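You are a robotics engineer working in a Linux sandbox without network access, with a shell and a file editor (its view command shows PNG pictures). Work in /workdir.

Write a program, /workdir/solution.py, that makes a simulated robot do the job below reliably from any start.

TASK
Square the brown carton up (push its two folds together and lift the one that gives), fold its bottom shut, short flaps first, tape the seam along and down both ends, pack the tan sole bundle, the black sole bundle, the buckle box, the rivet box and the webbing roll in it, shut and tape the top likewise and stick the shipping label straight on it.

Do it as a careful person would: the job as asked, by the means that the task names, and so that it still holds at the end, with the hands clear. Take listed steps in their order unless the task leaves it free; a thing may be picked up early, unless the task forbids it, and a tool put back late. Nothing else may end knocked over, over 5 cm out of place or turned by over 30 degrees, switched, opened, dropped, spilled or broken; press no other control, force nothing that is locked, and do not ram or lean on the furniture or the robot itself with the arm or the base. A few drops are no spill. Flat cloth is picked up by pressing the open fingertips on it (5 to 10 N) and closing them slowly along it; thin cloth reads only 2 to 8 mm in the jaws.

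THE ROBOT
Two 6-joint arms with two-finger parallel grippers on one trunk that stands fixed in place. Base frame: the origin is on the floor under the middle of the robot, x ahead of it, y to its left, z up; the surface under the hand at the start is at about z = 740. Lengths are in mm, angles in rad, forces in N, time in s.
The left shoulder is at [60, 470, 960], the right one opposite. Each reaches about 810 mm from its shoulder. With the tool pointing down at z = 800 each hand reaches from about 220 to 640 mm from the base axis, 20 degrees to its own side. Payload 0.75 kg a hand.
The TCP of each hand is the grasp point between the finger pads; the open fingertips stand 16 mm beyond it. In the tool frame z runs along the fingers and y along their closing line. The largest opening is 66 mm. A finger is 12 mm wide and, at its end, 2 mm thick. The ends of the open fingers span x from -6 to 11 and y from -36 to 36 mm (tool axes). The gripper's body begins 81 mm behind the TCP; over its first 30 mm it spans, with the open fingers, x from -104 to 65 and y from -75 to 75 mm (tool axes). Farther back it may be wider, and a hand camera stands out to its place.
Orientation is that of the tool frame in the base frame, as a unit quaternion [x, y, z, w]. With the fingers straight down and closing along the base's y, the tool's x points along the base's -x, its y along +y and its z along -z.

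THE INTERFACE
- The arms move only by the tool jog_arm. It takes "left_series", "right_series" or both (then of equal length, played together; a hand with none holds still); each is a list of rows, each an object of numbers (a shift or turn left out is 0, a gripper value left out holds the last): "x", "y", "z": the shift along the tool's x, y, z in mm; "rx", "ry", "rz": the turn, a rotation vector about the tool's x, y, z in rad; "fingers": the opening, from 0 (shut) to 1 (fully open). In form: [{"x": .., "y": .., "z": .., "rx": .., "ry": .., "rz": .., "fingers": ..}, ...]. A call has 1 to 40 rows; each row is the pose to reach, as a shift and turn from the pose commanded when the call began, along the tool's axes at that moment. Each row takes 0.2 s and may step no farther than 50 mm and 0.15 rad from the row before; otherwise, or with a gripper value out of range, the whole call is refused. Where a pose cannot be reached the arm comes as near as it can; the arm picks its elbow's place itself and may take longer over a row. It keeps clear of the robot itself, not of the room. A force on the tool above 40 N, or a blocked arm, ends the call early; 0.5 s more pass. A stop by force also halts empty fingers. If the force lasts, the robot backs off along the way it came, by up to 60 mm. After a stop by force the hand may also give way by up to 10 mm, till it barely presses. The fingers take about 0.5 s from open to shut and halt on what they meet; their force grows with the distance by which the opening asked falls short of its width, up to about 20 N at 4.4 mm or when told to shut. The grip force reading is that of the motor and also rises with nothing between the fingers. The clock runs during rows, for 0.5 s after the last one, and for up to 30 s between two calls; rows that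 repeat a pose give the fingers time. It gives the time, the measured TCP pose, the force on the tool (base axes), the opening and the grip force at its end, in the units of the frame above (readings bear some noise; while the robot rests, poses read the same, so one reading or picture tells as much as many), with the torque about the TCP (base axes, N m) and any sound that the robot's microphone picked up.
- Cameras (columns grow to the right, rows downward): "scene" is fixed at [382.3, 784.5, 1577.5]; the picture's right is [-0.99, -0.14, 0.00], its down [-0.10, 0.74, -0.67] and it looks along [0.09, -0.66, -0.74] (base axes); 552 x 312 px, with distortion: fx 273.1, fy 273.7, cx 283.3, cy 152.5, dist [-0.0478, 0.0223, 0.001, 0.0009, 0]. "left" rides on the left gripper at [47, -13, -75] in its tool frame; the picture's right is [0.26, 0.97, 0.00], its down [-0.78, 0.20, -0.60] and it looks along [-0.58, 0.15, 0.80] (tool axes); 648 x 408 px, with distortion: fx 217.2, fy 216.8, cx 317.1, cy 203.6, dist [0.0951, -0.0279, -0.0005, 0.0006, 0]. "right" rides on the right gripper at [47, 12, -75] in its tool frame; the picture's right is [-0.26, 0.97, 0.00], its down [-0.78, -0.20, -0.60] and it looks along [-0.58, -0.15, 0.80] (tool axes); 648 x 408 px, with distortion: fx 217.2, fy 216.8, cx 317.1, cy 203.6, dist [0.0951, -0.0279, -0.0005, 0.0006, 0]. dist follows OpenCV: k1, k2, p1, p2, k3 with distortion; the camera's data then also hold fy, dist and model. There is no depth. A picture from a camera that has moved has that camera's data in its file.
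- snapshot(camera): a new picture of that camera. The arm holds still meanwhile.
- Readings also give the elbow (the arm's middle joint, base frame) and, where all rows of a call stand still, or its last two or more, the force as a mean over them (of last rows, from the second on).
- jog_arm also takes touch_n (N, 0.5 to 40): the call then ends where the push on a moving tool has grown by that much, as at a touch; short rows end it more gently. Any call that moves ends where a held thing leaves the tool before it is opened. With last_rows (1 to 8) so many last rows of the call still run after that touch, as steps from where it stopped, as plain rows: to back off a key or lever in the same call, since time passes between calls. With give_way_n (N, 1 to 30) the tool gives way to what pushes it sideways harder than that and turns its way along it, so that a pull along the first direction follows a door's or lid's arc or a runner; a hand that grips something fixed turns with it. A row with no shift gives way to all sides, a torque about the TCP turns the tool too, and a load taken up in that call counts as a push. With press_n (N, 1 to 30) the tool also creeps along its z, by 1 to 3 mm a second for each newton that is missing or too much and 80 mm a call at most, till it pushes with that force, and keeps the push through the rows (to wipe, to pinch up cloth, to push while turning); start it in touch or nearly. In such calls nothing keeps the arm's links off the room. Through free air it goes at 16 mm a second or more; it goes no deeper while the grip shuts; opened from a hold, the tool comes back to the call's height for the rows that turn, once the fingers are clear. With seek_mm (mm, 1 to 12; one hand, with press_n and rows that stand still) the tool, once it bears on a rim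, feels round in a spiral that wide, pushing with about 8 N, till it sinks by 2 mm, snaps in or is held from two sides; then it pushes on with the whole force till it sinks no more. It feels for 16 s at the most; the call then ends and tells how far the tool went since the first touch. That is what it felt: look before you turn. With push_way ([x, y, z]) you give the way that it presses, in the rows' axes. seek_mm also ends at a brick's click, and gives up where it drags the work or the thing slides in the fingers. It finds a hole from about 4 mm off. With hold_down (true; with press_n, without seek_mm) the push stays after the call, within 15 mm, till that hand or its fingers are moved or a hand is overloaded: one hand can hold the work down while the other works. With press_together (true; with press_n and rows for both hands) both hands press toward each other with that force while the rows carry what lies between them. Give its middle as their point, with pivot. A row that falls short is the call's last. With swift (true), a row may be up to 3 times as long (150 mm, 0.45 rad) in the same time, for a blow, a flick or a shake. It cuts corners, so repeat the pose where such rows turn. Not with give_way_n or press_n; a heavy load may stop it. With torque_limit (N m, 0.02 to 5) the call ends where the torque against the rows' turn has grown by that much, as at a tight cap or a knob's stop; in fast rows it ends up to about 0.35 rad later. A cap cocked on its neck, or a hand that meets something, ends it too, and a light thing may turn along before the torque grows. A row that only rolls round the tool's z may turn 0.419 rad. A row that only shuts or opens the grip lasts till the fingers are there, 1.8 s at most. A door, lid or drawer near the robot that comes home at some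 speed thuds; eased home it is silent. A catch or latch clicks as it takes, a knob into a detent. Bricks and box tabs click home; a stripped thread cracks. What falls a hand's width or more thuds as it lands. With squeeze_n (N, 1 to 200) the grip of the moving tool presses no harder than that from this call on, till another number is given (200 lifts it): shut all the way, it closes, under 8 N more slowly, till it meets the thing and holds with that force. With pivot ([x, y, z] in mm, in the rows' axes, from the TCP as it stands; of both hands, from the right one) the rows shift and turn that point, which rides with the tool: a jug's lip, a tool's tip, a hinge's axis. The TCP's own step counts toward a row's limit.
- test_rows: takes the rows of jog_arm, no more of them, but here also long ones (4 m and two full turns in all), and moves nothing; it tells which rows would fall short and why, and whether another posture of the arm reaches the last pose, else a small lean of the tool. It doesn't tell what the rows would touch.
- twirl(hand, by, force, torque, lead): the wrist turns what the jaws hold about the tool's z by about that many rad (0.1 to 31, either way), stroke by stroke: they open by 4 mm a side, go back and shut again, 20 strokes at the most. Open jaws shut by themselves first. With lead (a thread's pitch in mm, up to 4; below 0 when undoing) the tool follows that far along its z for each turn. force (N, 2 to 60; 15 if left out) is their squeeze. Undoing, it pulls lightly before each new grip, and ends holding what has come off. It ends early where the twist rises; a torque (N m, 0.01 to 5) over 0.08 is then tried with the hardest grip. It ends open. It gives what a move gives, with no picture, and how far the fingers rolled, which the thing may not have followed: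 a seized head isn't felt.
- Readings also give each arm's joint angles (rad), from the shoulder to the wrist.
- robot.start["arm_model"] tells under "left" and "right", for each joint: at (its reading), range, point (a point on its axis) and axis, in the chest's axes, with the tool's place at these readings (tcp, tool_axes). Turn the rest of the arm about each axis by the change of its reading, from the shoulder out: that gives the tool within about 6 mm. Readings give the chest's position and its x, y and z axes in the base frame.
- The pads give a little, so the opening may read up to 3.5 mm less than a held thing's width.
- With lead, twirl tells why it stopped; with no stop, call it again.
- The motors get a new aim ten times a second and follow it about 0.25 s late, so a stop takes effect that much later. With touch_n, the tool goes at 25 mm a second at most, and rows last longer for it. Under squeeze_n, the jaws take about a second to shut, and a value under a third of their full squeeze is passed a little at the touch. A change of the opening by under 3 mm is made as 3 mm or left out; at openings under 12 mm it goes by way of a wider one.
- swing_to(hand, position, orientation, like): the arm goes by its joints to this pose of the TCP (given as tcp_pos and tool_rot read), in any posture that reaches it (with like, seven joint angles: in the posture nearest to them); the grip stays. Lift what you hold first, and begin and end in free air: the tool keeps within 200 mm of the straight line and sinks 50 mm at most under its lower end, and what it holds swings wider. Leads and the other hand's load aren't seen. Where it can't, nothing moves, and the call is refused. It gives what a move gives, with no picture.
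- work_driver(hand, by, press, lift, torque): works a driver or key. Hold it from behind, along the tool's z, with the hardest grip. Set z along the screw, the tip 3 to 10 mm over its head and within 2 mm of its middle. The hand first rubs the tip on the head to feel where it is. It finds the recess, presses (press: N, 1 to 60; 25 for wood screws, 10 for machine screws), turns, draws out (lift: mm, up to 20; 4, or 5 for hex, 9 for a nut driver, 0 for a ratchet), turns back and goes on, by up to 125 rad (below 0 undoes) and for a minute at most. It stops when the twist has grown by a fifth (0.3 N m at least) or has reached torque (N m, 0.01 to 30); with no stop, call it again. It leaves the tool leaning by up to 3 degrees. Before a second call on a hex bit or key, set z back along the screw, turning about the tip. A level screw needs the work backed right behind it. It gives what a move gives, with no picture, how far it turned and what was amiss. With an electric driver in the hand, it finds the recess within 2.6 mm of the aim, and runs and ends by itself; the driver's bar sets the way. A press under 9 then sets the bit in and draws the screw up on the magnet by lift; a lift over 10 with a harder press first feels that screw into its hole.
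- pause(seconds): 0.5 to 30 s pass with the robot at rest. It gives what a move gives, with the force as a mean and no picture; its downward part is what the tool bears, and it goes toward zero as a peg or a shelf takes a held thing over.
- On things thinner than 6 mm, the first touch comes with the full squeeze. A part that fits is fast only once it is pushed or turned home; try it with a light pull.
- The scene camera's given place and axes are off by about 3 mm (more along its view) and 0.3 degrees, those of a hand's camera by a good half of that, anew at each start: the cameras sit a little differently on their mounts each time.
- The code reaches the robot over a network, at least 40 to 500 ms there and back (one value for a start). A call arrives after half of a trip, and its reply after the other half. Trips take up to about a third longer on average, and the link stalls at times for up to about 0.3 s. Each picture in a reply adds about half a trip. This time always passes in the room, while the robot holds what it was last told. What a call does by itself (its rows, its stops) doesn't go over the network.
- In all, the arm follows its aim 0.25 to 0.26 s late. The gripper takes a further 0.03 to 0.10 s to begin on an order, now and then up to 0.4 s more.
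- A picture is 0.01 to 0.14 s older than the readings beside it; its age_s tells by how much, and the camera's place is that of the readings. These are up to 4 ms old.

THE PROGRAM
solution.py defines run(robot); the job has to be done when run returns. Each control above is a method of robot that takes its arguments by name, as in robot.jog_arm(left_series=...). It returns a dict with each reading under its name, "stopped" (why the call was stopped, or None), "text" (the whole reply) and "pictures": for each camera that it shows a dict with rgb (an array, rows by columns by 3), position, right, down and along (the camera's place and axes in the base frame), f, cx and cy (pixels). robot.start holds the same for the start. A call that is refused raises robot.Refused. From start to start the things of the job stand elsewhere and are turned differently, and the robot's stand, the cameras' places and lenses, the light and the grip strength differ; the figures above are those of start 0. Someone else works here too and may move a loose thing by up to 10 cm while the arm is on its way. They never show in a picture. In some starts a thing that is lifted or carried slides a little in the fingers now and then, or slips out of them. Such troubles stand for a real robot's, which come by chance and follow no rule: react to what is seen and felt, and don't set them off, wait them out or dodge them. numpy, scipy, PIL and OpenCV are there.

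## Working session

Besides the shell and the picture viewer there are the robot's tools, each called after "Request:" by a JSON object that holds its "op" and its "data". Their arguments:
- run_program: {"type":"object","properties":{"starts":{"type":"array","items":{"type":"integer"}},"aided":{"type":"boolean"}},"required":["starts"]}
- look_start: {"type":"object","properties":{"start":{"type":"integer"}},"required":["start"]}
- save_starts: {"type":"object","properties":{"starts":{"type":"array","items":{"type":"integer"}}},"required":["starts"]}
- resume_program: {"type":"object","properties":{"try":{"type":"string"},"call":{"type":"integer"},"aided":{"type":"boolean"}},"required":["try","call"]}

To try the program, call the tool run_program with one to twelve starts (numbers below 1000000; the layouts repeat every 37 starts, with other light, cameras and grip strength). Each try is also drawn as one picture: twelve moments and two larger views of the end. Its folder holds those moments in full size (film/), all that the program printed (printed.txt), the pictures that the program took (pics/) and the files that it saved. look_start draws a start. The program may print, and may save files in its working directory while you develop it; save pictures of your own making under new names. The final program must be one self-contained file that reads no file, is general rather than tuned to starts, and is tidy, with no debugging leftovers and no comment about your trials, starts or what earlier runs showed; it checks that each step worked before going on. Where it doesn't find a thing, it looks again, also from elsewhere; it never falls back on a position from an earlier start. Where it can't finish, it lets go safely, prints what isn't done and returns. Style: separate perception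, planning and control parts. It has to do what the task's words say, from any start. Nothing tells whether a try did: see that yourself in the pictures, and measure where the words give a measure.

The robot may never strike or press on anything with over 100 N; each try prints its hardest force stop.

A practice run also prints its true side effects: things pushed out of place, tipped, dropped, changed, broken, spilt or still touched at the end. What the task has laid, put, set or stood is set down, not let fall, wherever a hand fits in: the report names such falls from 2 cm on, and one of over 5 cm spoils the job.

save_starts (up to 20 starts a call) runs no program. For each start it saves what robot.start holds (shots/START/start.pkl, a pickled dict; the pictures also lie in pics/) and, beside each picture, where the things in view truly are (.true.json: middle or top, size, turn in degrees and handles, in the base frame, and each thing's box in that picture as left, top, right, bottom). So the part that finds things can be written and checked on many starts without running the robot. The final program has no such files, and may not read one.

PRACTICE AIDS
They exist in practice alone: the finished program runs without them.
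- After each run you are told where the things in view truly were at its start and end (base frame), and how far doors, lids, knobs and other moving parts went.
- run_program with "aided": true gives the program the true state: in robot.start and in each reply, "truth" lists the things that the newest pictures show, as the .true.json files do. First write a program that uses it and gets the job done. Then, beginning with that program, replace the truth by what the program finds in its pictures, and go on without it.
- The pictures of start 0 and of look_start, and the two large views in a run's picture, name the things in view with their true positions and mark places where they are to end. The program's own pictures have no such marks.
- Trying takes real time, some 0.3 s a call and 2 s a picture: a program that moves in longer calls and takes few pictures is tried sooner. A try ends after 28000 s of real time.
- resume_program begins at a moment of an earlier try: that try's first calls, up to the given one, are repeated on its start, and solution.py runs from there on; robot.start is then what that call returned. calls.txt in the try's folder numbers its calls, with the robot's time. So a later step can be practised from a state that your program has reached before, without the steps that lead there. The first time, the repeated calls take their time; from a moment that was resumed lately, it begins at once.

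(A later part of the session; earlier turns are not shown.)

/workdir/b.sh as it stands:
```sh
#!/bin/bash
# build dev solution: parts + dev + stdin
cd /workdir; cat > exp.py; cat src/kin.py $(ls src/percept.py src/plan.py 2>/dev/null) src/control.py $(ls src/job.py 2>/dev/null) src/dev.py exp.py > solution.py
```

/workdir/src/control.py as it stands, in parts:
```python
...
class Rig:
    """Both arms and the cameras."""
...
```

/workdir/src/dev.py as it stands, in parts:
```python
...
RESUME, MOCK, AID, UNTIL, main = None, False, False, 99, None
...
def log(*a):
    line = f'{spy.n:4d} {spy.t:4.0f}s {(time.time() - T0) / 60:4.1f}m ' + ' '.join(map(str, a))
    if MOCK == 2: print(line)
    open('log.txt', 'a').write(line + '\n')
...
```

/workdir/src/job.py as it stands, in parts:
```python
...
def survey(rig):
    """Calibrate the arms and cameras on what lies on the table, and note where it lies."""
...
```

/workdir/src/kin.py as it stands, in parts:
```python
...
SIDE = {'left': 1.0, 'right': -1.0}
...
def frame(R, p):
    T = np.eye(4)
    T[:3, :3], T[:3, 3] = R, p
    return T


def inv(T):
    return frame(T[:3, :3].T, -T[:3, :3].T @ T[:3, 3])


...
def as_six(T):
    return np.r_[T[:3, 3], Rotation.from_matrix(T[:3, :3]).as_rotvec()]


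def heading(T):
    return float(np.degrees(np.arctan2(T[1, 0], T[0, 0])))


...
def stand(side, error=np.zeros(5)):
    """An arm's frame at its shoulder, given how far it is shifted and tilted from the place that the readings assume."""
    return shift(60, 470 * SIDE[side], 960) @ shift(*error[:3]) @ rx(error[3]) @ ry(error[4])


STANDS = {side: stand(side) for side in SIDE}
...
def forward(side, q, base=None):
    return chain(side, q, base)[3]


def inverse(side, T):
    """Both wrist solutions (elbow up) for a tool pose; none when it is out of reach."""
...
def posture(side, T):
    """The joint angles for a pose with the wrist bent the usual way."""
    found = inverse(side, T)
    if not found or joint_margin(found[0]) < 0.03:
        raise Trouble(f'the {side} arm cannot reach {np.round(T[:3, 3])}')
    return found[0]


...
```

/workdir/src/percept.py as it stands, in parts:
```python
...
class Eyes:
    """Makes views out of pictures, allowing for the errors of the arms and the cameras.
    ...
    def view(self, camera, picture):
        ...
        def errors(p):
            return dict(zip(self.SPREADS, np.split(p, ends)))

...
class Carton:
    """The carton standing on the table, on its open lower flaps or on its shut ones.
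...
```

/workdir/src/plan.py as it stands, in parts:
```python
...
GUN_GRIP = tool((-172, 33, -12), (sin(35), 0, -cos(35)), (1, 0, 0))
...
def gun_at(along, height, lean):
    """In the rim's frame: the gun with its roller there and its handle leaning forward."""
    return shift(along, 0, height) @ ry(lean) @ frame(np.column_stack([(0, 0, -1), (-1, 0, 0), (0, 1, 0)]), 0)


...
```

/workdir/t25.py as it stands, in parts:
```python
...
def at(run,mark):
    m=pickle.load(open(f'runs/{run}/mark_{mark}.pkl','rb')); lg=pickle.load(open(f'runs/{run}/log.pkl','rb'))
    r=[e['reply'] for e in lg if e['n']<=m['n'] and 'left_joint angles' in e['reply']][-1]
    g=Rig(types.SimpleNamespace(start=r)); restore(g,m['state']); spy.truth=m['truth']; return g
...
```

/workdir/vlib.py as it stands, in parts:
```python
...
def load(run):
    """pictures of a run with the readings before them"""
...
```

View /workdir/v/a.png

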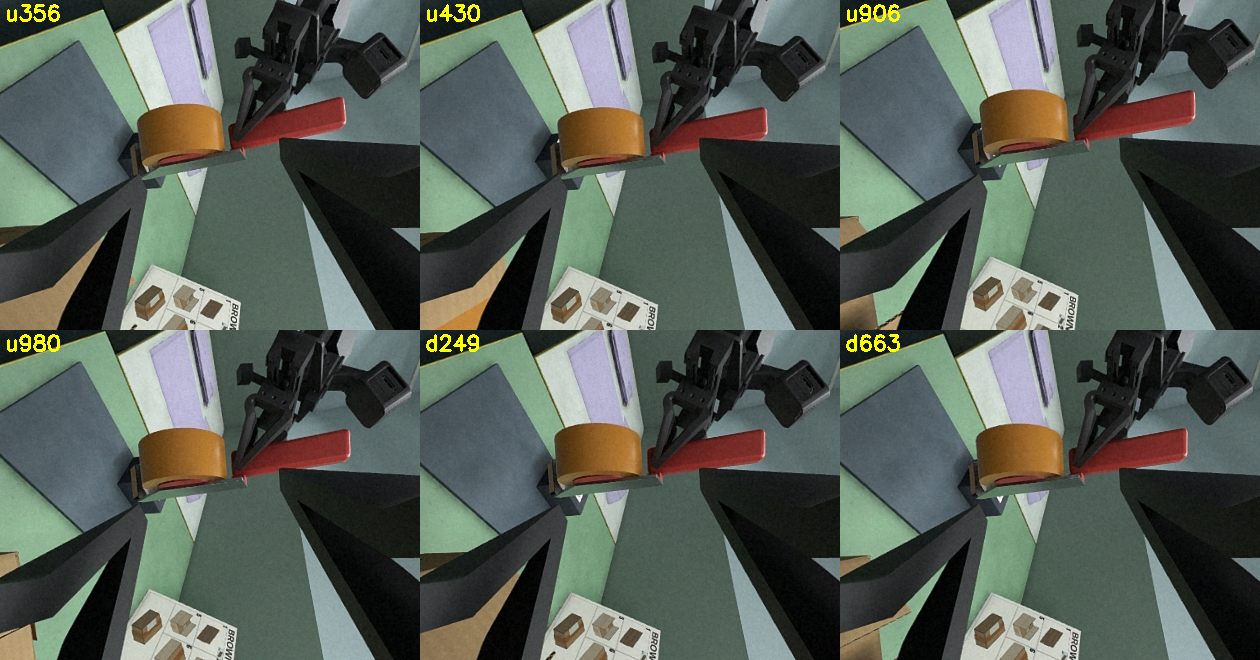

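```bash
cd /workdir && sed -n 541,622p src/percept.py; sed -n 1,14p runs/092_start324/log.txt | cut -c1-330; cat t25.py | head -20; ls runs/091_start324/pics/*.png | xargs -n1 basename | sort -n | head -34 | tr '\n' ' '
```

```text
class Eyes:
    """Makes views out of pictures, allowing for the errors of the arms and the cameras.

    Each camera's errors begin with its mount's shift and turn; a hand's go on with its arm's joints and stand."""

    HAND_SPREAD = vec(1.6, 1.6, 1.6, 0.2, 0.2, 0.2, 0.8, 0.45, 0.4, 2.5, 1.4, 3.5, 4.0, 4.0, 2.5, 0.25, 0.25)
    SPREADS = {'left': HAND_SPREAD, 'right': HAND_SPREAD, 'scene': vec(3.0, 3.0, 5.0, 0.35, 0.35, 0.35)}
    JOINTS, ROLL, STAND = slice(6, 12), 11, slice(12, 17)

    def __init__(self, arms):
        self.arms = arms
        self.errors = {camera: 0 * spread for camera, spread in self.SPREADS.items()}
        self.balances = {}

    def view(self, camera, picture):
        view = View(picture, self.balances.get(camera))
        view.camera, view.mount = camera, view.pose
        if camera in SIDE:
            arm = self.arms[camera]
            hand = forward(camera, arm.q, stand(camera))
            view.hide(finger_solids(hand, arm.width))
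            view.joints, view.mount = arm.q.copy(), inv(hand) @ view.pose
        view.pose = self.true_pose(view, self.errors[camera])
        for side, arm in self.arms.items():
            if side != camera:
                view.hide(hand_solids(arm.pose, arm.width) + limb_solids(side, arm.q + arm.offset))
        return view

    def true_pose(self, view, error):
        mount = view.mount @ nudge(np.r_[error[:3], np.radians(error[3:6])])
        if view.camera not in SIDE:
            return mount
        return forward(view.camera, view.joints + np.radians(error[self.JOINTS]), stand(view.camera, error[self.STAND])) @ mount

    def find_rolls(self, views):
        """Find the roll error of each wrist that makes all views agree best about where the table shows."""
        def votes(view):
            view.pose = self.true_pose(view, self.errors[view.camera])
            return evidence([view], 'table')[WORK_AREA]

        fixed = 2 * sum(votes(view) for view in views if view.camera == 'scene')
        for side in SIDE:
            def agreement(roll):
                self.errors[side][self.ROLL] = roll
                own = [votes(view) for view in views if view.camera == side]
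                return np.sum((fixed + sum(own)) ** 2 - sum(v ** 2 for v in own))
            agreement(max(np.arange(-12, 12.1, 1.5), key=agreement))

    def calibrate(self, views, things, reaches):
        """Fit the errors together with the poses of some things; returns those poses."""
        ends = np.cumsum([len(spread) for spread in self.SPREADS.values()])

        def errors(p):
            return dict(zip(self.SPREADS, np.split(p, ends)))

        def poses(p):
            return {name: moved_by(T, change) for (name, T), change in zip(things.items(), p[ends[-1]:].reshape(-1, 3))}

        p, tally = fit(views, lambda p: [part for name, T in poses(p).items() for part in looks_of(name, T)],
                       np.r_[np.concatenate(list(self.errors.values())), np.zeros(3 * len(things))],
                       np.r_[np.concatenate(list(self.SPREADS.values())), [20, 20, 6] * len(things)], reaches,
                       lambda p: [self.true_pose(view, errors(p)[view.camera]) for view in views])
        for side in SIDE:
            looked, agreed = tally[[view.camera == side for view in views]].sum(axis=(0, 1))
            if agreed < max(120, 0.35 * looked):
                raise Trouble(f'the {side} camera does not agree with the other ones')
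        self.errors = errors(p)
        for camera in self.errors:
            self.balances[camera] = np.median([view.balance for view in views if view.camera == camera], axis=0)
        return poses(p)


def tube_middle(shear):
    return vec(0, -WIDTH / 2 * cos(shear), CARD + WIDTH / 2 * sin(shear))


class Carton:
    """The carton standing on the table, on its open lower flaps or on its shut ones.

    The yaw is the heading of its long walls towards the left end; `flaps` are the angles of the upper flaps."""

    def __init__(self, x, y, yaw, shear=90.0, legs=True, flaps=None):
   0    0s  0.0m == 0 finding the things
  24   32s  0.6m   cal flat [439.8 150. ] -0.1 TRUE T 440,150 h0.0 sh2  edge 250
  24   32s  0.7m   cal flat [440.2 151.2] 0.0 TRUE T 440,150 h0.0 sh2  edge 250
  28   48s  0.8m   refine gun [3, 2, 0, 1] from [3, 1, 0, -1]
  28   48s  0.8m   refine label [-1, 0, 0, 0] from [0, 1, 0, 2]
  32   56s  0.9m   refine buckle box [1, -8, 0, 20] from [2, -9, 0, 19]
  32   56s  0.9m   refine rivet box [2, 0, 0, 0] from [1, -2, 0, 1]
  32   56s  0.9m   refine webbing roll [2, 0, 0, 0] from [2, 0, 0, 0]
  32   56s  0.9m   refine tan sole bundle [2, -1, 0, 1] from [2, -2, 0, 0]
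  32   56s  0.9m   refine black sole bundle [1, -1, 0, 0] from [2, -2, 0, 0]
  32   56s  1.1m   cal gun[1, 1, 0, 1] label[-1, 0, 0, 0] buckl[0, -7, 0, 18] rivet[2, -1, 0, 0] webbi[2, 0, 0, 0] tan s[3, -2, 0, 0] black[2, -1, 0, 0] flat [441.1 150.4] 0.1 TRUE T 440,150 h0.0 sh2  edge 251
  32   56s  1.1m == 1 squaring the carton up
  32   56s  1.1m > open_tube
  40   72s  1.2m    share left 0.99 
from vlib import *
def at(run,mark):
    m=pickle.load(open(f'runs/{run}/mark_{mark}.pkl','rb')); lg=pickle.load(open(f'runs/{run}/log.pkl','rb'))
    r=[e['reply'] for e in lg if e['n']<=m['n'] and 'left_joint angles' in e['reply']][-1]
    g=Rig(types.SimpleNamespace(start=r)); restore(g,m['state']); spy.truth=m['truth']; return g
if __name__=='__main__':
    g=at('083_start130',545); b=g.bench; c=b.carton; goal=taping_place(b,c); way=[carried(c,goal,s) for s in (1/3,2/3,1)]
    first,grips,angles,w=plan_long_flaps(b,way); print(first,angles,g.arms['right'].offset.round(3))
    G=grips['right'][0]
    for st,a in [(c,-5),(c,15)]+[(s,15) for s in way]+[(goal,a) for a in (27,40,50,63,36)]:
        T=on_flap(st,'front',G,a); print(a,T[:3,3].round(),[np.degrees(q).round() for q in inverse('right',T)[:2]], round(ease('right',[T],[],2),2))
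000_left.png 000_right.png 000_scene.png 002_left.png 003_right.png 004_scene.png 006_left.png 007_right.png 010_left.png 011_right.png 014_left.png 015_right.png 016_scene.png 018_left.png 019_right.png 022_left.png 023_right.png 026_left.png 027_right.png 028_scene.png 031_left.png 033_left.png 036_right.png 038_right.png 044_left.png 045_right.png 047_scene.png 076_left.png 077_right.png 078_scene.png 095_left.png 096_right.png 097_scene.png 118_left.png 
```

```bash
cd /workdir && sed -n 1,215p src/percept.py
```

```text
# ======================================================================
# Perception: box models fitted to outlines in the pictures
# ======================================================================

TABLE_Z = 740.0
TABLE_COLOUR = vec(134, 172, 139)
CELL = 5.0
GRID = np.dstack(np.meshgrid(np.arange(100, 900, CELL), np.arange(-760, 760, CELL), indexing='ij'))
WORK_AREA = (np.abs(GRID[..., 0] - 490) < 240) & (np.abs(GRID[..., 1]) < 620)
CUBE = np.array([[x, y, z] for x in (0, 1) for y in (0, 1) for z in (0, 1)], float)
CUBE_EDGES = [(a, b) for a in range(8) for b in range(a) if np.abs(CUBE[a] - CUBE[b]).sum() == 1]


def block(T, low, high):
    """The eight corners of a box that spans from low to high in the frame T."""
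    return place(T, np.asarray(low) + CUBE * (np.asarray(high) - np.asarray(low)))


def disc(T, radius):
    """Points round a circle in the xy plane of the frame T."""
    angles = np.arange(0, 360, 18)
    return place(T, radius * np.column_stack([cos(angles), sin(angles), 0 * angles]))


def edges_of(solids):
    """The edges of some boxes and discs, as pairs of indices into their joined corners."""
    firsts = np.cumsum([0] + [len(solid) for solid in solids])
    return np.array([(first + a, first + b) for first, solid in zip(firsts, solids)
                     for a, b in (CUBE_EDGES if len(solid) == 8 else zip(range(len(solid)), np.roll(range(len(solid)), 1)))])


def thinned(points, cell):
    return points[np.unique(np.round(points / cell), axis=0, return_index=True)[1]]


def ramp(value, low, high):
    return np.clip((value - low) / (high - low), 0, 1)


def finger_solids(T, width):
    """The two fingers of a gripper at the tool pose T."""
    solids = []
    for sign in (1, -1):
        section = [(-6, 11, 0, 2, TIP), (-16, 22, 0, 24, -42), (-16, 30, 0, 28, -62), (-16, 30, 0, 28, -72)]
        solids.append(place(T, [(x, sign * (width / 2 + y), z)
                                for x0, x1, y0, y1, z in section for x in (x0, x1) for y in (y0, y1)]))
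    return solids


def hand_solids(T, width):
    """Fingers, rail, both cameras and motor housing."""
    return finger_solids(T, width) + [block(T, (-25, -76, -112), (25, 76, -80)), block(T, (25, -35, -125), (66, 35, -72)),
                                      block(T, (-105, -30, -152), (-25, 30, -92)), block(T, (-32, -38, -205), (32, 38, -112))]


def limb_solids(side, q):
    upper, fore, wrist, _ = chain(side, q)
    return [block(upper, (-75, -50, -60), (45, 50, UPPER_ARM + 35)), block(fore, (-32, -48, -35), (32, 48, FOREARM + 30)),
            block(shift(*shoulder(side)), (-100, -100, -130), (100, 100, 0))]


class View:
    """A picture, its camera, and how strongly each pixel shows each colour."""

    def __init__(self, picture, balance=None):
        self.pose = frame(np.column_stack([picture[k] for k in ('right', 'down', 'along')]), picture['position'])
        self.lens = np.array([[picture['f'], 0, picture['cx']], [0, picture['fy'], picture['cy']], [0, 0, 1]])
        self.dist = np.array(picture['dist'], float)
        self.rgb = picture['rgb'].astype(np.float32)
        self.shape = self.rgb.shape[:2]
        self.hidden = np.zeros(self.shape, np.uint8)
        self.balance = self.table_balance() if balance is None else balance
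        self.rgb *= self.balance.astype(np.float32)
        soft = np.log(cv2.GaussianBlur(self.rgb, (0, 0), 0.7) + 6)
        self.r, self.b, self.light = soft[..., 0] - soft[..., 1], soft[..., 2] - soft[..., 1], soft[..., 1]
        self.maps = {}

    def table_balance(self):
        """Channel gains that give the green table top its usual colour."""
        colours = self.from_above(self.rgb)[0][WORK_AREA]
        red, green, blue = colours.T
        table = (green > 1.1 * red) & (green > 1.08 * blue) & (green < 1.5 * red) & (green > 60)
        return TABLE_COLOUR / np.median(colours[table], axis=0) if table.sum() > 200 else np.ones(3)

    def colour(self, name):
        if name not in self.maps:
            shown = COLOURS[name](self.r, self.b, self.light).astype(np.float32)
            self.maps[name] = filled(shown) if name in ('green', 'yellow') else shown
        return self.maps[name]

    def project(self, points, pose=None):
        """Pixels of points, and which of them lie within the lens's field."""
        local = place(inv(self.pose if pose is None else pose), points)
        x, y = (local[:, :2] / np.maximum(local[:, 2:], 1.0)).T
        radius = np.hypot(x, y)
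        ahead = (local[:, 2] > 5) & (radius < 1.85)
        r2 = np.minimum(radius, 1.85) ** 2
        k1, k2, p1, p2, k3 = self.dist
        gain = 1 + r2 * (k1 + r2 * (k2 + r2 * k3))
        u = x * gain + ahead * (2 * p1 * x * y + p2 * (r2 + 2 * x * x))
        v = y * gain + ahead * (p1 * (r2 + 2 * y * y) + 2 * p2 * x * y)
        return np.column_stack([u, v]) * self.lens.diagonal()[:2] + self.lens[:2, 2], ahead

    def rays(self, pixels):
        flat = cv2.undistortPointsIter(np.array(pixels, float).reshape(-1, 1, 2), self.lens, self.dist, None, None,
                                       (cv2.TERM_CRITERIA_COUNT, 25, 0))[:, 0]
        return np.column_stack([flat, np.ones(len(flat))]) @ self.pose[:3, :3].T

    def at_height(self, pixels, z):
        rays = self.rays(pixels)
        return self.pose[:3, 3] + rays * ((z - self.pose[2, 3]) / np.minimum(rays[:, 2], -1e-3))[:, None]

    def sample(self, image, pixels, outside=0):
        """Interpolated image values at a two-dimensional array of pixels."""
        pixels = np.clip(pixels, -50, 2000).astype(np.float32)
        return cv2.remap(image, pixels[..., 0], pixels[..., 1], cv2.INTER_LINEAR, borderValue=outside)

    def from_above(self, image, z=TABLE_Z, grid=GRID):
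        """An image resampled on a level grid, and where that grid is seen."""
        pixels, ahead = self.project(np.dstack([grid, np.full(grid.shape[:2], z)]).reshape(-1, 3))
        pixels = np.where(ahead[:, None], pixels, -50).reshape(grid.shape)
        return self.sample(image, pixels), self.sample(self.hidden, pixels, 1) == 0

    def paint(self, image, solid, value):
        """Fill the outline of a convex solid."""
        pairs = CUBE_EDGES if len(solid) == 8 else [(a, b) for a in range(len(solid)) for b in range(a)]
        a, b = solid[np.array(pairs).T]
        points = (a + (b - a) * np.linspace(0, 1, 7)[:, None, None]).reshape(-1, 3)
        points = points[place(inv(self.pose), points)[:, 2] > 5]
        if len(points) > 2:
            pixels = np.clip(self.project(points)[0], -3000, 3000)
            cv2.fillConvexPoly(image, cv2.convexHull(np.round(pixels * 8).astype(np.int32)), value, shift=3)

    def hide(self, solids, margin=3):
        mask = np.zeros(self.shape, np.uint8)
        for solid in solids:
            self.paint(mask, solid, 1)
        self.hidden = self.hidden | cv2.dilate(mask, np.ones((2 * margin + 1,) * 2, np.uint8))

    def without(self, solids):
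        """The same view with some more solids blanked."""
        view = copy(self)
        view.hide(solids)
        return view

    def brightened(self):
        """The same view with what lies in a hand's shadow as bright as usual."""
        view = copy(self)
        view.light, view.maps = self.light + 0.3, {}
        return view

    def outline(self, solids, spacing=7.0):
        """Points on the joint outline of some boxes and discs, as weights of their corners, with outward normals."""
        corners, ends = np.concatenate(solids), edges_of(solids)
        pixels = np.clip(self.project(corners)[0], -200, 900)
        counts = np.clip(np.linalg.norm(pixels[ends[:, 0]] - pixels[ends[:, 1]], axis=1) / spacing + 0.6, 0, 40).astype(int)
        pairs = np.repeat(ends, counts, axis=0)
        if not len(pairs):
            return pairs, np.zeros(0), np.zeros((0, 2))
        share = np.concatenate([(np.arange(n) + 0.5) / n for n in counts if n])
        (here, ahead), (on, _) = (self.project(along_edges(corners, pairs, share + d)) for d in (0, 0.002))
        normal = (on - here)[:, ::-1] * [1, -1]
        normal /= np.linalg.norm(normal, axis=1, keepdims=True) + 1e-9
        covered = np.zeros(self.shape, np.uint8)
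        for solid in solids:
            self.paint(covered, solid, 255)
        sides = self.sample(covered, here[:, None] + normal[:, None] * vec(-2, 2)[:, None]).astype(float)
        normal *= np.sign(sides[:, 0] - sides[:, 1])[:, None]
        keep = (ahead & (np.abs(sides[:, 0] - sides[:, 1]) > 200)
                & (self.sample(self.hidden, here[:, None], 1)[:, 0] == 0))
        outermost = keep.copy()
        for k in np.flatnonzero(keep):
            gap = (here[keep] - here[k])
            outward = gap @ normal[k]
            beside = np.abs(gap @ (normal[k, ::-1] * [1, -1])) < spacing
            outermost[k] = not np.any(beside & (outward > 0.05) & (outward < 4) & (normal[keep] @ normal[k] > 0.99)
                                      & np.any(pairs[keep] != pairs[k], axis=1))
        return pairs[outermost], share[outermost], normal[outermost]

    def find_steps(self, colour, pixels, normal, reach):
        """Where the colour ends along each normal, and whether that step is clear."""
        side = max(3, min(int(reach) // 2, 8))
        steps = np.arange(-reach - side, reach + side + 1)
        line = pixels[:, None] + normal[:, None] * steps[:, None]
        seen = self.sample(self.hidden, line, 1) == 0
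        level = np.cumsum(np.pad((self.sample(self.colour(colour), line) - 0.5) * seen, ((0, 0), (1, 0))), axis=1)
        cut = np.arange(side, len(steps) - side + 1)
        contrast = (2 * level[:, cut] - level[:, cut - side] - level[:, cut + side]) / side
        best = (contrast - 0.25 * ((steps[cut] - 0.5) / reach) ** 2).argmax(axis=1)
        rough = pixels + normal * (steps[cut][best] - 0.5)[:, None]
        strip = self.sample(self.rgb, rough[:, None] + normal[:, None] * np.arange(-3, 3.1, 0.5)[:, None])
        inner, outer = strip[:, :2].mean(axis=1), strip[:, -2:].mean(axis=1)
        step = inner - outer
        mix = np.einsum('nkc,nc->nk', strip[:, 2:-2] - outer[:, None], step) / ((step ** 2).sum(axis=1)[:, None] + 1)
        fine = np.clip((np.clip(mix, -0.2, 1.2) - 0.5).sum(axis=1) * 0.5, -1.5, 1.5)
        return rough + normal * fine[:, None], contrast[np.arange(len(best)), best] > 0.6


COLOURS = {
    'card': lambda r, b, light: ramp(r - b, 0.16, 0.3) * ramp(r, -0.06, 0.03) * ramp(r, 0.55, 0.42),
    'board': lambda r, b, light: 1 - ramp(np.minimum(-r, -b), 0.04, 0.13),
    'table': lambda r, b, light: ramp(np.minimum(-r, -b), 0.04, 0.13),
    'red': lambda r, b, light: ramp(r, 0.26, 0.4) * ramp(r + b, 0.0, 0.15),
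    'orange': lambda r, b, light: ramp(b, -0.42, -0.58) * ramp(r, 0.12, 0.22),
    'green': lambda r, b, light: ramp(r, -0.34, -0.44) * ramp(b, -0.1, -0.2),
    'yellow': lambda r, b, light: ramp(b, -0.4, -0.55) * ramp(r, 0.26, 0.18) * ramp(r, -0.25, -0.15) * ramp(light, 3.7, 4.1),
    'blue': lambda r, b, light: ramp(b, 0.14, 0.28),
    'white': lambda r, b, light: ramp(light, 4.95, 5.25) * ramp(np.abs(r) + np.abs(b), 0.22, 0.14),
}


def filled(shown):
    """A box's colour with the hole closed that its sticker leaves."""
```

```bash
cd /workdir && cat vlib.py | head -30; cat > t43.py <<'E'
from vlib import *
import json, glob
from t25 import at
def pic(f):
    j=json.load(open(f[:-4]+'.json')); j['rgb']=cv2.imread(f)[:,:,::-1].copy(); return j
def replay(run, dev):
    lg=pickle.load(open(f'runs/{dev}/log.pkl','rb'))
    st=lg[0]['reply']
    mount={}
    for e in lg:
        for c,p in e['reply'].get('cams',{}).items():
            if c in SIDE and c not in mount and 'left_joint angles' in e['reply']:
                mount[c]=inv(forward(c,np.delete(e['reply'][c+'_joint angles'],2),stand(c)))@frame(np.column_stack([p[k] for k in ('right','down','along')]),p['position'])
    files=sorted(glob.glob(f'runs/{run}/pics/*.png'),key=lambda f:int(os.path.basename(f).split('_')[0]))[3:]
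    for s in SIDE: STANDS[s]=stand(s)
    class R:
        start=st; Refused=Exception; k=0
    g=Rig(R)
    def qof(f):
        c=f.split('_')[-1][:-4]; p=pic(f); T=frame(np.column_stack([p[k] for k in ('right','down','along')]),p['position'])@inv(mount[c])
        u,_,vt=np.linalg.svd(T[:3,:3]); T[:3,:3]=u@vt
        old=STANDS[c]; STANDS[c]=stand(c); q=posture(c,T); STANDS[c]=old; return q
    def look(camera):
        f=files[R.k]; assert camera in f,(camera,f)
        for s in SIDE:
            near=[x for x in files[max(0,R.k-(s=='left' and camera!='left')-(camera=='scene')):R.k+2] if s in x]
            if near: g.arms[s].q=qof(f if s==camera else near[0]); g.arms[s].width=66
        R.k+=1; return g.eyes.view(camera,pic(f))
    g.look=look; g.move=lambda *a,**k:None; g.travel=lambda *a,**k:None
    import vlib; vlib.g=g
    survey(g); return g
if __name__=='__main__':
    run,dev=sys.argv[1:3]
    g2=at(dev,'s1'); e2={k:v.copy() for k,v in g2.eyes.errors.items()}
    g=replay(run,dev)
    np.set_printoptions(precision=2,suppress=True,linewidth=200)
    for c in e2: print(c,'\n',g.eyes.errors[c],'\n',e2[c])
    print({n:np.r_[T[:3,3],heading(T)].round() for n,T in g.bench.places.items()})
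    c=Carton(385,19,50)
    for st in ((-150,-43,0),(0,14,10),(90,14,35),(126,-36,77)):
        T=c.rim@gun_at(*st); q=inverse('left',T@GUN_GRIP)[0]
        A,B=(forward('left',q+np.radians(e['left'][Eyes.JOINTS]),stand('left',e['left'][Eyes.STAND]))@inv(GUN_GRIP) for e in (g.eyes.errors,e2))
        print(st,(A-B)[:3,3]@c.rim[:3,:3],np.degrees(as_six(inv(B)@A)[3:]))
E
python3 t43.py 091_start324 092_start324 2>&1 | tail -30
```

```text
import pickle,numpy as np,cv2,sys,glob,types
for f in ('kin','percept','plan','control','job','dev'): exec(compile(open(f'/workdir/src/{f}.py').read(),f'/workdir/src/{f}.py','exec'))
spy=types.SimpleNamespace(now={},truth={},shear=2.0,n=0,t=0)
def load(run):
    """pictures of a run with the readings before them"""
    lg=pickle.load(open(f'/workdir/runs/{run}/log.pkl','rb')); out=[]; last=None; truth={}
    for e in lg:
        r=e['reply']; now={t['name']:t for t in r.get('truth',[])}; truth=dict(truth,**now)
        if 'left_joint angles' in r: last=r
        for c,p in r['cams'].items():
            out.append(dict(n=e['n'],cam=c,meta=p,file=f'/workdir/runs/{run}/p{e["n"]:03d}_{c}.png',reading=last,truth=truth,now=now,state=e.get('state'),tag=e.get('tag')))
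    return out
def rig_of(s):
    r=Rig(types.SimpleNamespace(start=s['reading']))
    if s['state']: restore(r,s['state'])
    r.take(s['reading']); spy.now,spy.truth=s['now'],s['truth']; return r
def pic(s): return dict(s['meta'],rgb=cv2.imread(s['file'])[:,:,::-1])
def view_of(s,things=False):
    r=rig_of(s); v=r.eyes.view(s['cam'],pic(s))
    if things: v.hide(r.bench.things(*r.bench.packed)+[place(a.pose,b) for a in r.arms.values() for b in a.load])
    return v
def draw(v,parts,scale=1,wire=False):
    im=np.clip(v.rgb,0,255).astype(np.uint8)[:,:,::-1].copy(); im[v.hidden>0]=im[v.hidden>0]//2+np.uint8([40,0,0])
    im=cv2.resize(im,None,fx=scale,fy=scale,interpolation=cv2.INTER_CUBIC)
    for c,solids in parts:
        if wire:
            pairs=edges_of(solids); share=np.tile(np.linspace(0,1,25),len(pairs)); pairs=np.repeat(pairs,25,0)
        else: pairs,share,normal=v.outline(solids)
        if not len(pairs): continue
        px,ok=v.project(along_edges(np.concatenate(solids),pairs,share))
Traceback (most recent call last):
  File "/workdir/t43.py", line 35, in <module>
    g=replay(run,dev)
  File "/workdir/t43.py", line 31, in replay
    survey(g); return g
    ~~~~~~^^^
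  File "/workdir/src/job.py", line 40, in survey
    look_for(rig, name)
    ~~~~~~~~^^^^^^^^^^^
  File "/workdir/src/job.py", line 51, in look_for
    found = search_things([rig.look(side)], [name], bench, middle)
                           ~~~~~~~~^^^^^^
  File "/workdir/t43.py", line 24, in look
    f=files[R.k]; assert camera in f,(camera,f)
                         ^^^^^^^^^^^
AssertionError: ('right', 'runs/091_start324/pics/044_left.png')
```

```bash
cd /workdir && sed -i 's/    import vlib; vlib.g=g/    import vlib; vlib.g=g; vlib.look_for=lambda rig,name: print("missing",name)/' t43.py && python3 t43.py 091_start324 092_start324 2>&1 | tail -30; ls runs/091_start324/pics/04* ; sed -n 28,48p runs/091_start324/calls.txt | tr '\n' '|'
```

```text
missing buckle box
left 
 [-0.01  0.03  2.05  0.06 -0.06 -0.06 -0.37  0.19 -0.5   0.47  0.14  3.26 -0.73 -1.58 -1.81 -0.21  0.2 ] 
 [-0.12  0.04  1.79  0.03 -0.05 -0.05 -0.29  0.24 -0.51  0.48  0.14  3.35 -0.73 -1.01 -1.83 -0.19  0.17]
right 
 [-0.33 -0.54 -2.2  -0.03 -0.03 -0.03  0.54  0.36 -0.21 -1.93 -0.38 -1.92  0.03  2.    2.03 -0.34 -0.21] 
 [-0.46 -0.74 -2.17 -0.06 -0.04 -0.03  0.62  0.39 -0.21 -1.94 -0.4  -1.9   0.22  1.57  2.27 -0.3  -0.2 ]
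scene 
 [ 0.4   0.49  2.17 -0.21  0.23  0.21] 
 [ 0.36  0.52  1.91 -0.22  0.21  0.2 ]
{'gun': array([601., 319., 778.,   5.]), 'label': array([517., 510., 824.,   4.]), 'tan sole bundle': array([ 429., -174.,  749.,    6.]), 'black sole bundle': array([ 433., -263.,  749.,    6.]), 'rivet box': array([ 587., -235.,  749.,   -1.]), 'webbing roll': array([ 576., -318.,  749.,    0.])}
(-150, -43, 0) [ 0.52 -0.82  0.58] [-0.03  0.02 -0.01]
(0, 14, 10) [ 0.58 -0.56  0.41] [-0.03  0.05 -0.03]
(90, 14, 35) [ 0.53 -0.41  0.21] [ 0.    0.07 -0.05]
(126, -36, 77) [ 0.39 -0.37  0.05] [ 0.06  0.08 -0.06]
runs/091_start324/pics/044_left.json
runs/091_start324/pics/044_left.png
runs/091_start324/pics/045_right.json
runs/091_start324/pics/045_right.png
runs/091_start324/pics/047_scene.json
runs/091_start324/pics/047_scene.png
28 49.5 s snapshot|29 54.0 s jog_arm|30 54.1 s snapshot|31 56.7 s jog_arm|32 56.8 s snapshot|33 68.6 s jog_arm|34 71.5 s jog_arm|35 72.5 s jog_arm|36 73.4 s jog_arm|37 73.5 s snapshot|38 73.7 s snapshot|39 73.9 s snapshot|40 74.9 s jog_arm|41 76.4 s jog_arm|42 77.4 s jog_arm|43 78.4 s jog_arm|44 79.4 s jog_arm|45 80.7 s jog_arm|46 82.3 s jog_arm|47 83.3 s jog_arm|48 84.3 s jog_arm|
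```

```bash
cd /workdir && python3 - <<'E'
import glob,os
calls=[l.split() for l in open('runs/091_start324/calls.txt')]
sn=[(int(c[0]),float(c[1])) for c in calls if c[3]=='snapshot']
ps=sorted((int(os.path.basename(f).split('_')[0]),os.path.basename(f).split('_')[1][0]) for f in glob.glob('runs/091_start324/pics/*.png'))[3:]
print(len(sn),len(ps))
print(' '.join(f'{a[0]}@{a[1]:.0f}={b[0]}{b[1]}' for a,b in zip(sn,ps) if b[0]<440 or 860<b[0]<990))
E
sed -n 120,208p src/dev.py | cut -c1-220 | grep -n "RESUME" -B2 -A14 | tail -40
```

```text
207 207
2@3=2l 3@3=3r 4@3=4s 6@6=6l 7@6=7r 9@12=10l 10@12=11r 12@17=14l 13@17=15r 14@18=16s 16@22=18l 17@22=19r 19@27=22l 20@28=23r 22@33=26l 23@33=27r 24@33=28s 26@47=31l 28@50=33l 30@54=36r 32@57=38r 37@74=44l 38@74=45r 39@74=47s 63@108=76l 64@108=77r 65@108=78s 80@124=95l 81@125=96r 82@125=97s 100@148=118l 101@148=119r 102@148=120s 108@159=127l 109@159=128r 110@160=129s 129@183=150l 130@183=151r 131@184=152s 137@193=159l 138@194=160r 139@194=161s 171@250=197l 172@250=198r 173@250=199s 179@266=206l 180@266=207s 192@292=220l 193@292=221r 194@292=222s 199@300=227l 200@300=228s 217@338=247l 218@338=248r 219@339=249s 224@346=254r 225@347=255s 243@384=274l 244@384=275r 245@385=276s 248@391=279r 249@391=280s 264@426=296l 265@426=297s 288@461=321l 289@461=322r 290@462=323s 296@477=329l 297@477=330r 298@477=331s 307@496=340l 308@496=341r 309@497=342s 312@506=345l 314@507=347l 322@525=356r 324@528=358r 326@534=360r 327@534=361s 377@642=414l 378@643=415r 379@643=416s 382@652=419l 384@654=421l 393@672=430r 398@681=436r 399@681=437s 830@1426=872l 831@1426=873r 832@1427=874s 838@1442=880l 839@1442=881r 840@1442=882s 849@1462=891l 850@1462=892r 851@1462=893s 854@1471=896l 856@1472=898l 864@1490=906r 869@1499=911r 870@1499=912s 920@1607=963l 921@1607=964r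 922@1607=965s 925@1616=968l 927@1618=970l 937@1638=980r 942@1645=985r 943@1645=986s
48-    global g, spy
49-    spy = Spy(robot); g = Rig(spy); spy.step = 0; spy.see(robot.start, 'start'); spy.rig = g; instrument()
50:    if RESUME:
51:        m = pickle.load(open(f'/workdir/runs/{RESUME[0]}/mark_{RESUME[1]}.pkl', 'rb'))
52-        restore(g, m['state']); spy.n, spy.step, spy.truth = m['n'], m['step'], dict(m['truth'], **({} if MOCK else spy.truth))
53-        if 'left_joint angles' not in g.reply: g.reply = dict(g.reply, t=-1)
54-    if MOCK: robot.adopt(g)
55-    try:
56-        if main: return main()
57-        for spy.step in range(spy.step, min(UNTIL, len(STEPS))):
58-            what, step = STEPS[spy.step]; log('==', spy.step, what); mark(f's{spy.step}')
59-            def logged(rig):
60-                try: step(rig)
61-                except Trouble as e:
62-                    log('TROUBLE', e, [f.name for f in traceback.extract_tb(sys.exc_info()[2]) if f.name not in ('w', 'logged', 'expect')]); print(spy.n, end=' '); raise
63-            if not carry_out(g, logged, 1 if MOCK else 4): say('GAVE UP', what); break
64-        else: say('finished')
65-        if g.bench and UNTIL > 20: carry_out(g, clear_hands)
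```

```bash
cd /workdir && ./b.sh <<'E'
AID=False
RESUME=('092_start324','s12'); UNTIL=13
E
```

```text
(no output)
```

Request:
{"op": "resume_program", "data": {"try": "091_start324", "call": 832, "aided": true}}

```text
start 324: the program ran to its end; ended at 1612 s after 96 calls; force stops 1, the hardest at 41 N; side effects: none; picture: runs/093_start324/film.png
truly, at the start (base frame, mm): tan sole bundle middle [426.0, -172.0, 768.0], turned -84.0 degrees; brown carton inside top [395.0, 150.0, 823.0], turned -90.0 degrees; black sole bundle middle [431.0, -262.0, 768.0], turned -84.0 degrees; buckle box middle [581.0, -157.0, 767.0], turned -91.0 degrees; rivet box middle [585.0, -234.0, 765.0], turned -91.0 degrees; webbing roll middle [574.0, -318.0, 761.0], turned -87.0 degrees; shipping label middle [517.0, 510.0, 824.0], turned -86.0 degrees; brown carton left bottom flap middle [353.0, 180.0, 748.0], turned to 0.0 degrees (shut 90.0, open 0.0); brown carton front bottom flap middle [349.0, 150.0, 742.0], turned to 0.0 degrees (shut 90.0, open 0.0); brown carton left wall middle [440.0, 180.0, 748.0], turned to 2.0 degrees (shut 90.0, open 0.0); brown carton back bottom flap middle [349.0, -10.0, 751.0], turned to 0.0 degrees (shut 90.0, open 0.0); brown carton back wall middle [440.0, -10.0, 751.0], turned to 178.0 degrees (shut 90.0, open 0.0); brown carton left top flap middle [527.0, 180.0, 748.0], turned to 0.0 degrees (shut 90.0, open 0.0); brown carton front top flap middle [531.0, 150.0, 742.0], turned to 0.0 degrees (shut 90.0, open 0.0); brown carton back top flap middle [531.0, -10.0, 751.0], turned to 0.0 degrees (shut 90.0, open 0.0); red tape gun middle [455.0, 356.0, 778.0], turned 4.0 degrees
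truly, at the end (base frame, mm): brown carton middle [444.0, -36.0, 792.0], turned -131.0 degrees; shipping label middle [517.0, 510.0, 824.0], turned -86.0 degrees; brown carton right wall middle [307.0, -69.0, 792.0], turned to 88.2 degrees (shut 90.0, open 0.0); brown carton right top flap middle [333.0, -38.0, 839.0], turned to 90.0 degrees (shut 90.0, open 0.0); brown carton left top flap middle [428.0, 69.0, 839.0], turned to 90.0 degrees (shut 90.0, open 0.0); red tape gun middle [452.0, 371.0, 778.0], turned 7.0 degrees; brown carton left wall middle [453.0, 100.0, 792.0], turned to 88.2 degrees (shut 90.0, open 0.0); brown carton back top flap middle [348.0, 40.0, 843.0], turned to 90.2 degrees (shut 90.0, open 0.0); sample board middle [495.0, -244.0, 744.0], turned -87.0 degrees; brown carton front top flap middle [413.0, -10.0, 843.0], turned to 90.3 degrees (shut 90.0, open 0.0); brown carton back wall middle [317.0, 67.0, 792.0], turned to 91.8 degrees (shut 90.0, open 0.0); tape and label board middle [457.0, 431.0, 744.0], turned -86.0 degrees; label feeder middle [543.0, 512.0, 786.0], turned -86.0 degrees
truly, parts that move: brown carton left bottom flap turns from 90 (shut) to 0 (open) degrees: 0 at the start, 0 to 134.5 on the way, 89.7 at the end; brown carton front bottom flap turns from 90 (shut) to 0 (open) degrees: 0 at the start, -1.8 to 90.3 on the way, 89.9 at the end; brown carton left wall turns from 90 (shut) to 0 (open) degrees: 2 at the start, 2 to 135 on the way, 88.2 at the end; brown carton back bottom flap turns from 90 (shut) to 0 (open) degrees: 0 at the start, -6.2 to 90.3 on the way, 90 at the end; brown carton back wall turns from 90 (shut) to 0 (open) degrees: 178 at the start, 45 to 178 on the way, 91.8 at the end; brown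 carton left top flap turns from 90 (shut) to 0 (open) degrees: 0 at the start, 0 to 134.3 on the way, 90 at the end; brown carton front top flap turns from 90 (shut) to 0 (open) degrees: 0 at the start, -77 to 90.3 on the way, 90.3 at the end; brown carton back top flap turns from 90 (shut) to 0 (open) degrees: 0 at the start, -81.2 to 90.3 on the way, 90.2 at the end
726 finished
```

```bash
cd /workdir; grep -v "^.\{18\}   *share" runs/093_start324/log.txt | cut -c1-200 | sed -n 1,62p
```

```text
 630 1427s 24.7m == 12 taping the top
 635 1429s 24.8m   SEEN U 382,16 h49.2 sh91 f26 l85 b32 r85 (0.86) TRUE U 381,16 h49.3 sh92 f26 l88 b31 r88
 635 1429s 24.8m > bend (92,) (35, -35)
 646 1452s 25.2m    held U 381,16 h49.3 sh92 f90 l90 b90 r90 l tip[392  60 844] lag[4 6 0] F[-3  7  8] w0 r tip[382 -25 845] lag[ 5 -3  1] F[ 2 -2 10] w0
 647 1453s 25.3m   done U 381,16 h49.3 sh92 f50 l89 b50 r88
 654 1464s 25.4m   SEEN U 382,16 h49.6 sh91 f49 l85 b51 r85 (0.87) TRUE U 381,16 h49.4 sh92 f50 l89 b50 r88
 654 1464s 25.4m > pick_up left gun
 657 1474s 25.5m   refine gun [-23, -3, 0, 0] from [-22, -4, 0, -1]
 659 1475s 25.6m   refine gun [-23, -3, 0, 0] from [-23, -3, 0, 0]
 659 1475s 25.6m    turn 20
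 659 1475s 25.6m    turn 20
 666 1483s 25.7m    grip l tip[426 336 766] lag[ 0 -1  0] F[-1  2  3] w22
 667 1491s 25.9m    INHAND gun [22. -2.  9.] tilt 78 w 21.8
 668 1492s 25.9m   done U 381,16 h49.4 sh92 f50 l89 b50 r88
 670 1496s 26.0m    gun [27.  0. 17.] TRUE 23 18
 672 1498s 26.1m    gun [26. -0. 16.] TRUE 23 16
 680 1512s 26.4m    SHUT U 382,16 h49.6 sh91 f90 l90 b90 r90 TRUE U 381,16 h49.4 sh92 f90 l90 b90 r90
 686 1524s 26.8m    roller [-127.   -3.  -41.] lean 0 lag[-2. -1.  2.] F[-6. -6. -5.] w21.8 TRUE [-124.   -1.  -37.] lean -1 U 381,15 h49.4 sh92 f90 l90 b90 r90
 687 1525s 26.9m    !! heard: rip
 687 1525s 26.9m    roller [-109.  -11.  -40.] lean -1 lag[17. -9.  3.] F[-7. -3. -5.] w22.6 TRUE [-124.   -8.  -39.] lean 4 U 381,15 h49.4 sh92 f90 l90 b90 r90
 688 1526s 26.9m    !! heard: rip
 688 1526s 26.9m    roller [-104.  -11.  -16.] lean -1 lag[21. -9.  4.] F[-5. -1. -8.] w22.9 TRUE [-125.   -8.  -16.] lean 5 U 381,15 h49.4 sh92 f90 l90 b90 r90
 689 1528s 27.0m    roller [-99. -13.   9.] lean -2 lag[ 26. -11.   7.] F[-1. -1. -7.] w22.6 TRUE [-118.  -10.   10.] lean 3 U 381,15 h49.4 sh92 f90 l90 b90 r90
 690 1530s 27.0m    roller [-101.   -7.   19.] lean 3 lag[11. -5.  1.] F[-5. -6. -4.] w21.8 TRUE [-101.   -5.   20.] lean 3 U 381,15 h49.4 sh92 f90 l90 b90 r90
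 691 1532s 27.1m    roller [-95.  -4.  19.] lean 5 lag[ 1. -2. -0.] F[-4. -6. -4.] w21.8 TRUE [-98.  -0.  20.] lean 6 U 381,15 h49.4 sh92 f90 l90 b90 r90
 692 1533s 27.1m    !! heard: rip
 692 1533s 27.1m    roller [-94.   0.  13.] lean 5 lag[ 2.  2. -2.] F[-0. -0.  3.] w21.8 TRUE [-97.   2.  15.] lean 6 U 381,15 h49.4 sh92 f90 l90 b90 r90
 693 1535s 27.2m    !! heard: rip
 693 1535s 27.2m    roller [-75.   2.  13.] lean 6 lag[-5.  4. -2.] F[-4. -4.  3.] w21.8 TRUE [-77.   3.  15.] lean 6 U 381,15 h49.4 sh92 f90 l90 b90 r90
 699 1551s 27.7m    !! heard: rip, rip, rip, rip
 699 1551s 27.7m    roller [85. 10. 10.] lean 35 lag[-5. 12. -5.] F[-1.  4.  3.] w21.8 TRUE [83.  8. 14.] lean 36 U 381,15 h49.3 sh92 f90 l90 b90 r90
 700 1555s 27.9m    !! heard: rip
 700 1555s 27.9m    roller [100.  13.   6.] lean 60 lag[-8. 15. -9.] F[-2.  3.  1.] w22.0 TRUE [97.  7. 13.] lean 61 U 381,15 h49.3 sh92 f90 l90 b90 r90
 701 1559s 28.0m    !! heard: rip
 701 1559s 28.0m    roller [111.  10.   5.] lean 74 lag[-9. 12. -6.] F[-2.  3. -0.] w22.0 TRUE [108.   4.  15.] lean 76 U 381,15 h49.3 sh92 f90 l90 b90 r90
 702 1561s 28.0m    roller [126.   7. -10.] lean 77 lag[-8.  9.  2.] F[-2.  3. -2.] w21.8 TRUE [126.   4.  -9.] lean 77 U 381,15 h49.3 sh92 f90 l90 b90 r90
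 703 1562s 28.1m    roller [125.   6. -14.] lean 78 lag[-1.  8. -2.] F[ 6. -4. -7.] w21.8 TRUE [127.   5. -15.] lean 76 U 381,15 h49.3 sh92 f90 l90 b90 r90
 704 1564s 28.1m    !! heard: rip
 704 1564s 28.1m    roller [112.  10. -16.] lean 77 lag[-13.  12.  -4.] F[ 9. -4. -6.] w23.5 TRUE [128.   6. -40.] lean 69 U 381,15 h49.3 sh92 f90 l90 b90 r90
 705 1566s 28.2m    roller [109.  12. -39.] lean 77 lag[-16.  14.  -3.] F[ 4.  5. -1.] w24.1 TRUE [127.   9. -67.] lean 67 U 381,15 h49.3 sh92 f90 l90 b90 r90
 706 1566s 28.2m    roller [108.  12. -39.] lean 77 lag[-17.  14.  -1.] F[ 5.  3. -1.] w24.1 TRUE [126.   8. -67.] lean 67 U 381,15 h49.3 sh92 f90 l90 b90 r90
 707 1570s 28.3m    roller [ 98.  12. -41.] lean 52 lag[-28.  14.  -3.] F[ 3. -5. -6.] w24.4 TRUE [129.   9. -59.] lean 41 U 381,15 h49.3 sh92 f90 l90 b90 r90
 708 1572s 28.4m    !! heard: snap
 708 1572s 28.4m    roller [ 99.   9. -40.] lean 44 lag[-18.  11.  -1.] F[ 5. -4. -6.] w24.4 TRUE [133.   9. -54.] lean 33 U 381,15 h49.3 sh92 f90 l90 b90 r90
 709 1574s 28.5m    INHAND gun [ 3.  8. -5.] tilt 88 w 24.4
 709 1574s 28.5m    roller [151.   9. -39.] lean 42 lag[-6. 11. -0.] F[-4.  5. -4.] w24.4 TRUE [185.  10. -53.] lean 32 U 381,15 h49.3 sh92 f90 l90 b90 r90
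 711 1577s 28.5m > put_back left
 712 1580s 28.6m    INHAND gun [-0.  1. -1.] tilt 89 w 22.3
 720 1596s 28.9m    grip l tip[396 347 768] lag[-3 13  1] F[ 2 -2 -3] w46
 721 1597s 28.9m   done U 380,15 h49.3 sh92 f90 l90 b90 r90
 726 1611s 29.1m   SEEN U 382,16 h49.3 sh91 f87 l90 b91 r90 (0.88) TRUE U 380,15 h49.2 sh92 f90 l90 b90 r90
 726 1611s 29.1m    tape 0.8 0.9 0.5 0.6 0.7 0.7 0.7 0.7 0.7 0.7 0.7 0.7 0.7 0.4 0.4
 726 1611s 29.1m    tape 0.8 0.9 0.5 0.6 0.7 0.7 0.7 0.7 0.7 0.7 0.7 0.7 0.7 0.4 0.4
 726 1611s 29.1m finished
 726 1611s 29.1m end
```

```bash
cd /workdir && python3 - <<'E'
import json,pickle,numpy as np
def durs(run,a,b):
    calls=[l.split() for l in open(f'runs/{run}/calls.txt')]
    t=[float(c[1]) for c in calls]
    return ' '.join(f"{t[k]-t[k-1]:.1f}{'' if calls[k][3]=='jog_arm' else calls[k][3][0]}" for k in range(a,b))
print('u1',durs('091_start324',324,378)); print('u2',durs('091_start324',397,450)); print('u4',durs('091_start324',868,921));print('u5',durs('091_start324',941,993))
print('d1',durs('092_start324',252,300)); print('d2',durs('092_start324',666,716))
lg=pickle.load(open('runs/092_start324/log.pkl','rb'))
for u,d in (('345_left',239),('347_left',241),('356_right',249),('360_right',None)):
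    j=json.load(open(f'runs/091_start324/pics/{u}.json')); print(u,j['position'],j['along'])
    for e in lg:
        if e['n']==d:
            for c,p in e['reply']['cams'].items(): print('   d',np.round(p['position'],1),np.round(p['along'],4))
E
```

```text
u1 5.8 0.1s 0.1s 2.9 1.8 5.8 1.1 0.8 0.8 0.9 1.4 1.5 1.4 1.4 2.2 1.4 1.5 1.6 1.8 1.5 2.8 2.4 1.8 6.0 4.1 3.0 2.1 2.0 2.0 1.3 1.4 2.2 1.6 3.0 2.0 1.5 1.2 1.8 1.0 2.9 0.8 0.8 1.1 8.6 1.4 1.2 1.0 1.3 1.6 1.1 7.7 5.9 0.1s 0.2s
u2 0.3s 0.2s 2.8 1.9 6.3 1.0 0.8 1.0 0.8 1.4 1.4 1.5 1.4 2.2 1.4 1.4 1.6 1.9 1.5 2.8 2.4 2.0 5.9 3.8 3.1 2.2 2.2 2.3 1.0 1.4 2.5 1.6 2.8 1.9 1.6 1.2 1.9 1.1 2.8 0.8 8.6 1.2 1.3 1.0 1.2 1.4 1.1 7.5 5.9 0.1s 0.2s 0.2s 8.1
u4 0.2s 0.1s 2.9 1.8 6.6 1.0 0.8 0.8 0.8 1.4 1.4 1.7 1.4 2.2 1.4 1.4 1.6 2.0 1.4 2.7 2.4 1.8 6.1 3.8 3.1 2.2 2.0 2.2 1.1 1.4 2.2 1.6 2.9 2.0 1.5 1.2 1.8 1.1 2.7 0.8 0.8 0.8 8.7 1.0 1.2 1.0 1.2 1.5 1.3 7.4 5.9 0.2s 0.2s
u5 0.0s 0.2s 2.9 1.8 6.6 1.0 0.9 0.8 1.0 1.4 1.4 1.5 1.4 2.2 1.4 1.4 1.6 1.9 1.4 2.7 2.4 1.8 6.0 3.8 3.0 2.3 2.2 2.2 1.2 1.5 2.2 1.6 2.8 2.1 1.4 1.2 1.8 1.0 2.9 1.0 0.8 8.7 1.0 1.3 1.0 1.2 1.5 1.1 7.4 6.0 0.1s 0.2s
d1 0.2s 2.9 1.8 7.3 1.0 0.8 0.8 0.9 1.5 1.4 1.5 1.4 2.2 1.4 1.6 1.6 1.8 1.5 1.1 2.6 2.4 1.8 5.8 3.9 3.0 2.2 1.1 1.4 2.2 1.0 2.9 1.8 1.6 1.9 1.0 3.0 0.9 0.9 8.7 1.0 1.4 1.0 1.2 1.4 1.1 7.5 1.5 5.8
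d2 0.8 0.1s 0.2s 2.9 1.9 5.8 1.0 0.8 1.4 1.4 1.5 1.5 2.2 1.5 1.4 1.6 1.8 1.4 2.9 2.4 1.8 5.9 3.8 3.0 2.2 1.2 1.5 2.2 1.0 2.9 1.8 1.6 1.8 1.0 3.3 0.8 0.9 8.6 1.0 1.3 1.0 1.2 1.4 1.2 7.4 6.0 0.2s 0.1s 0.2s 4.0
345_left [410.6, 345.9, 975.2] [-0.0066, -0.1139, -0.9934]
   d [410.2 346.4 974.9] [-0.0015 -0.1108 -0.9939]
347_left [413.4, 347.1, 914.4] [-0.0034, -0.1058, -0.9944]
   d [409.3 347.6 914.4] [-0.0113 -0.1109 -0.9938]
356_right [251.6, 38.3, 1119.6] [0.6902, 0.655, -0.3074]
   d [ 258.5   39.5 1116.6] [ 0.694   0.6518 -0.3058]
360_right [442.4, 47.3, 1100.9] [-0.1957, 0.1028, -0.9753]
```

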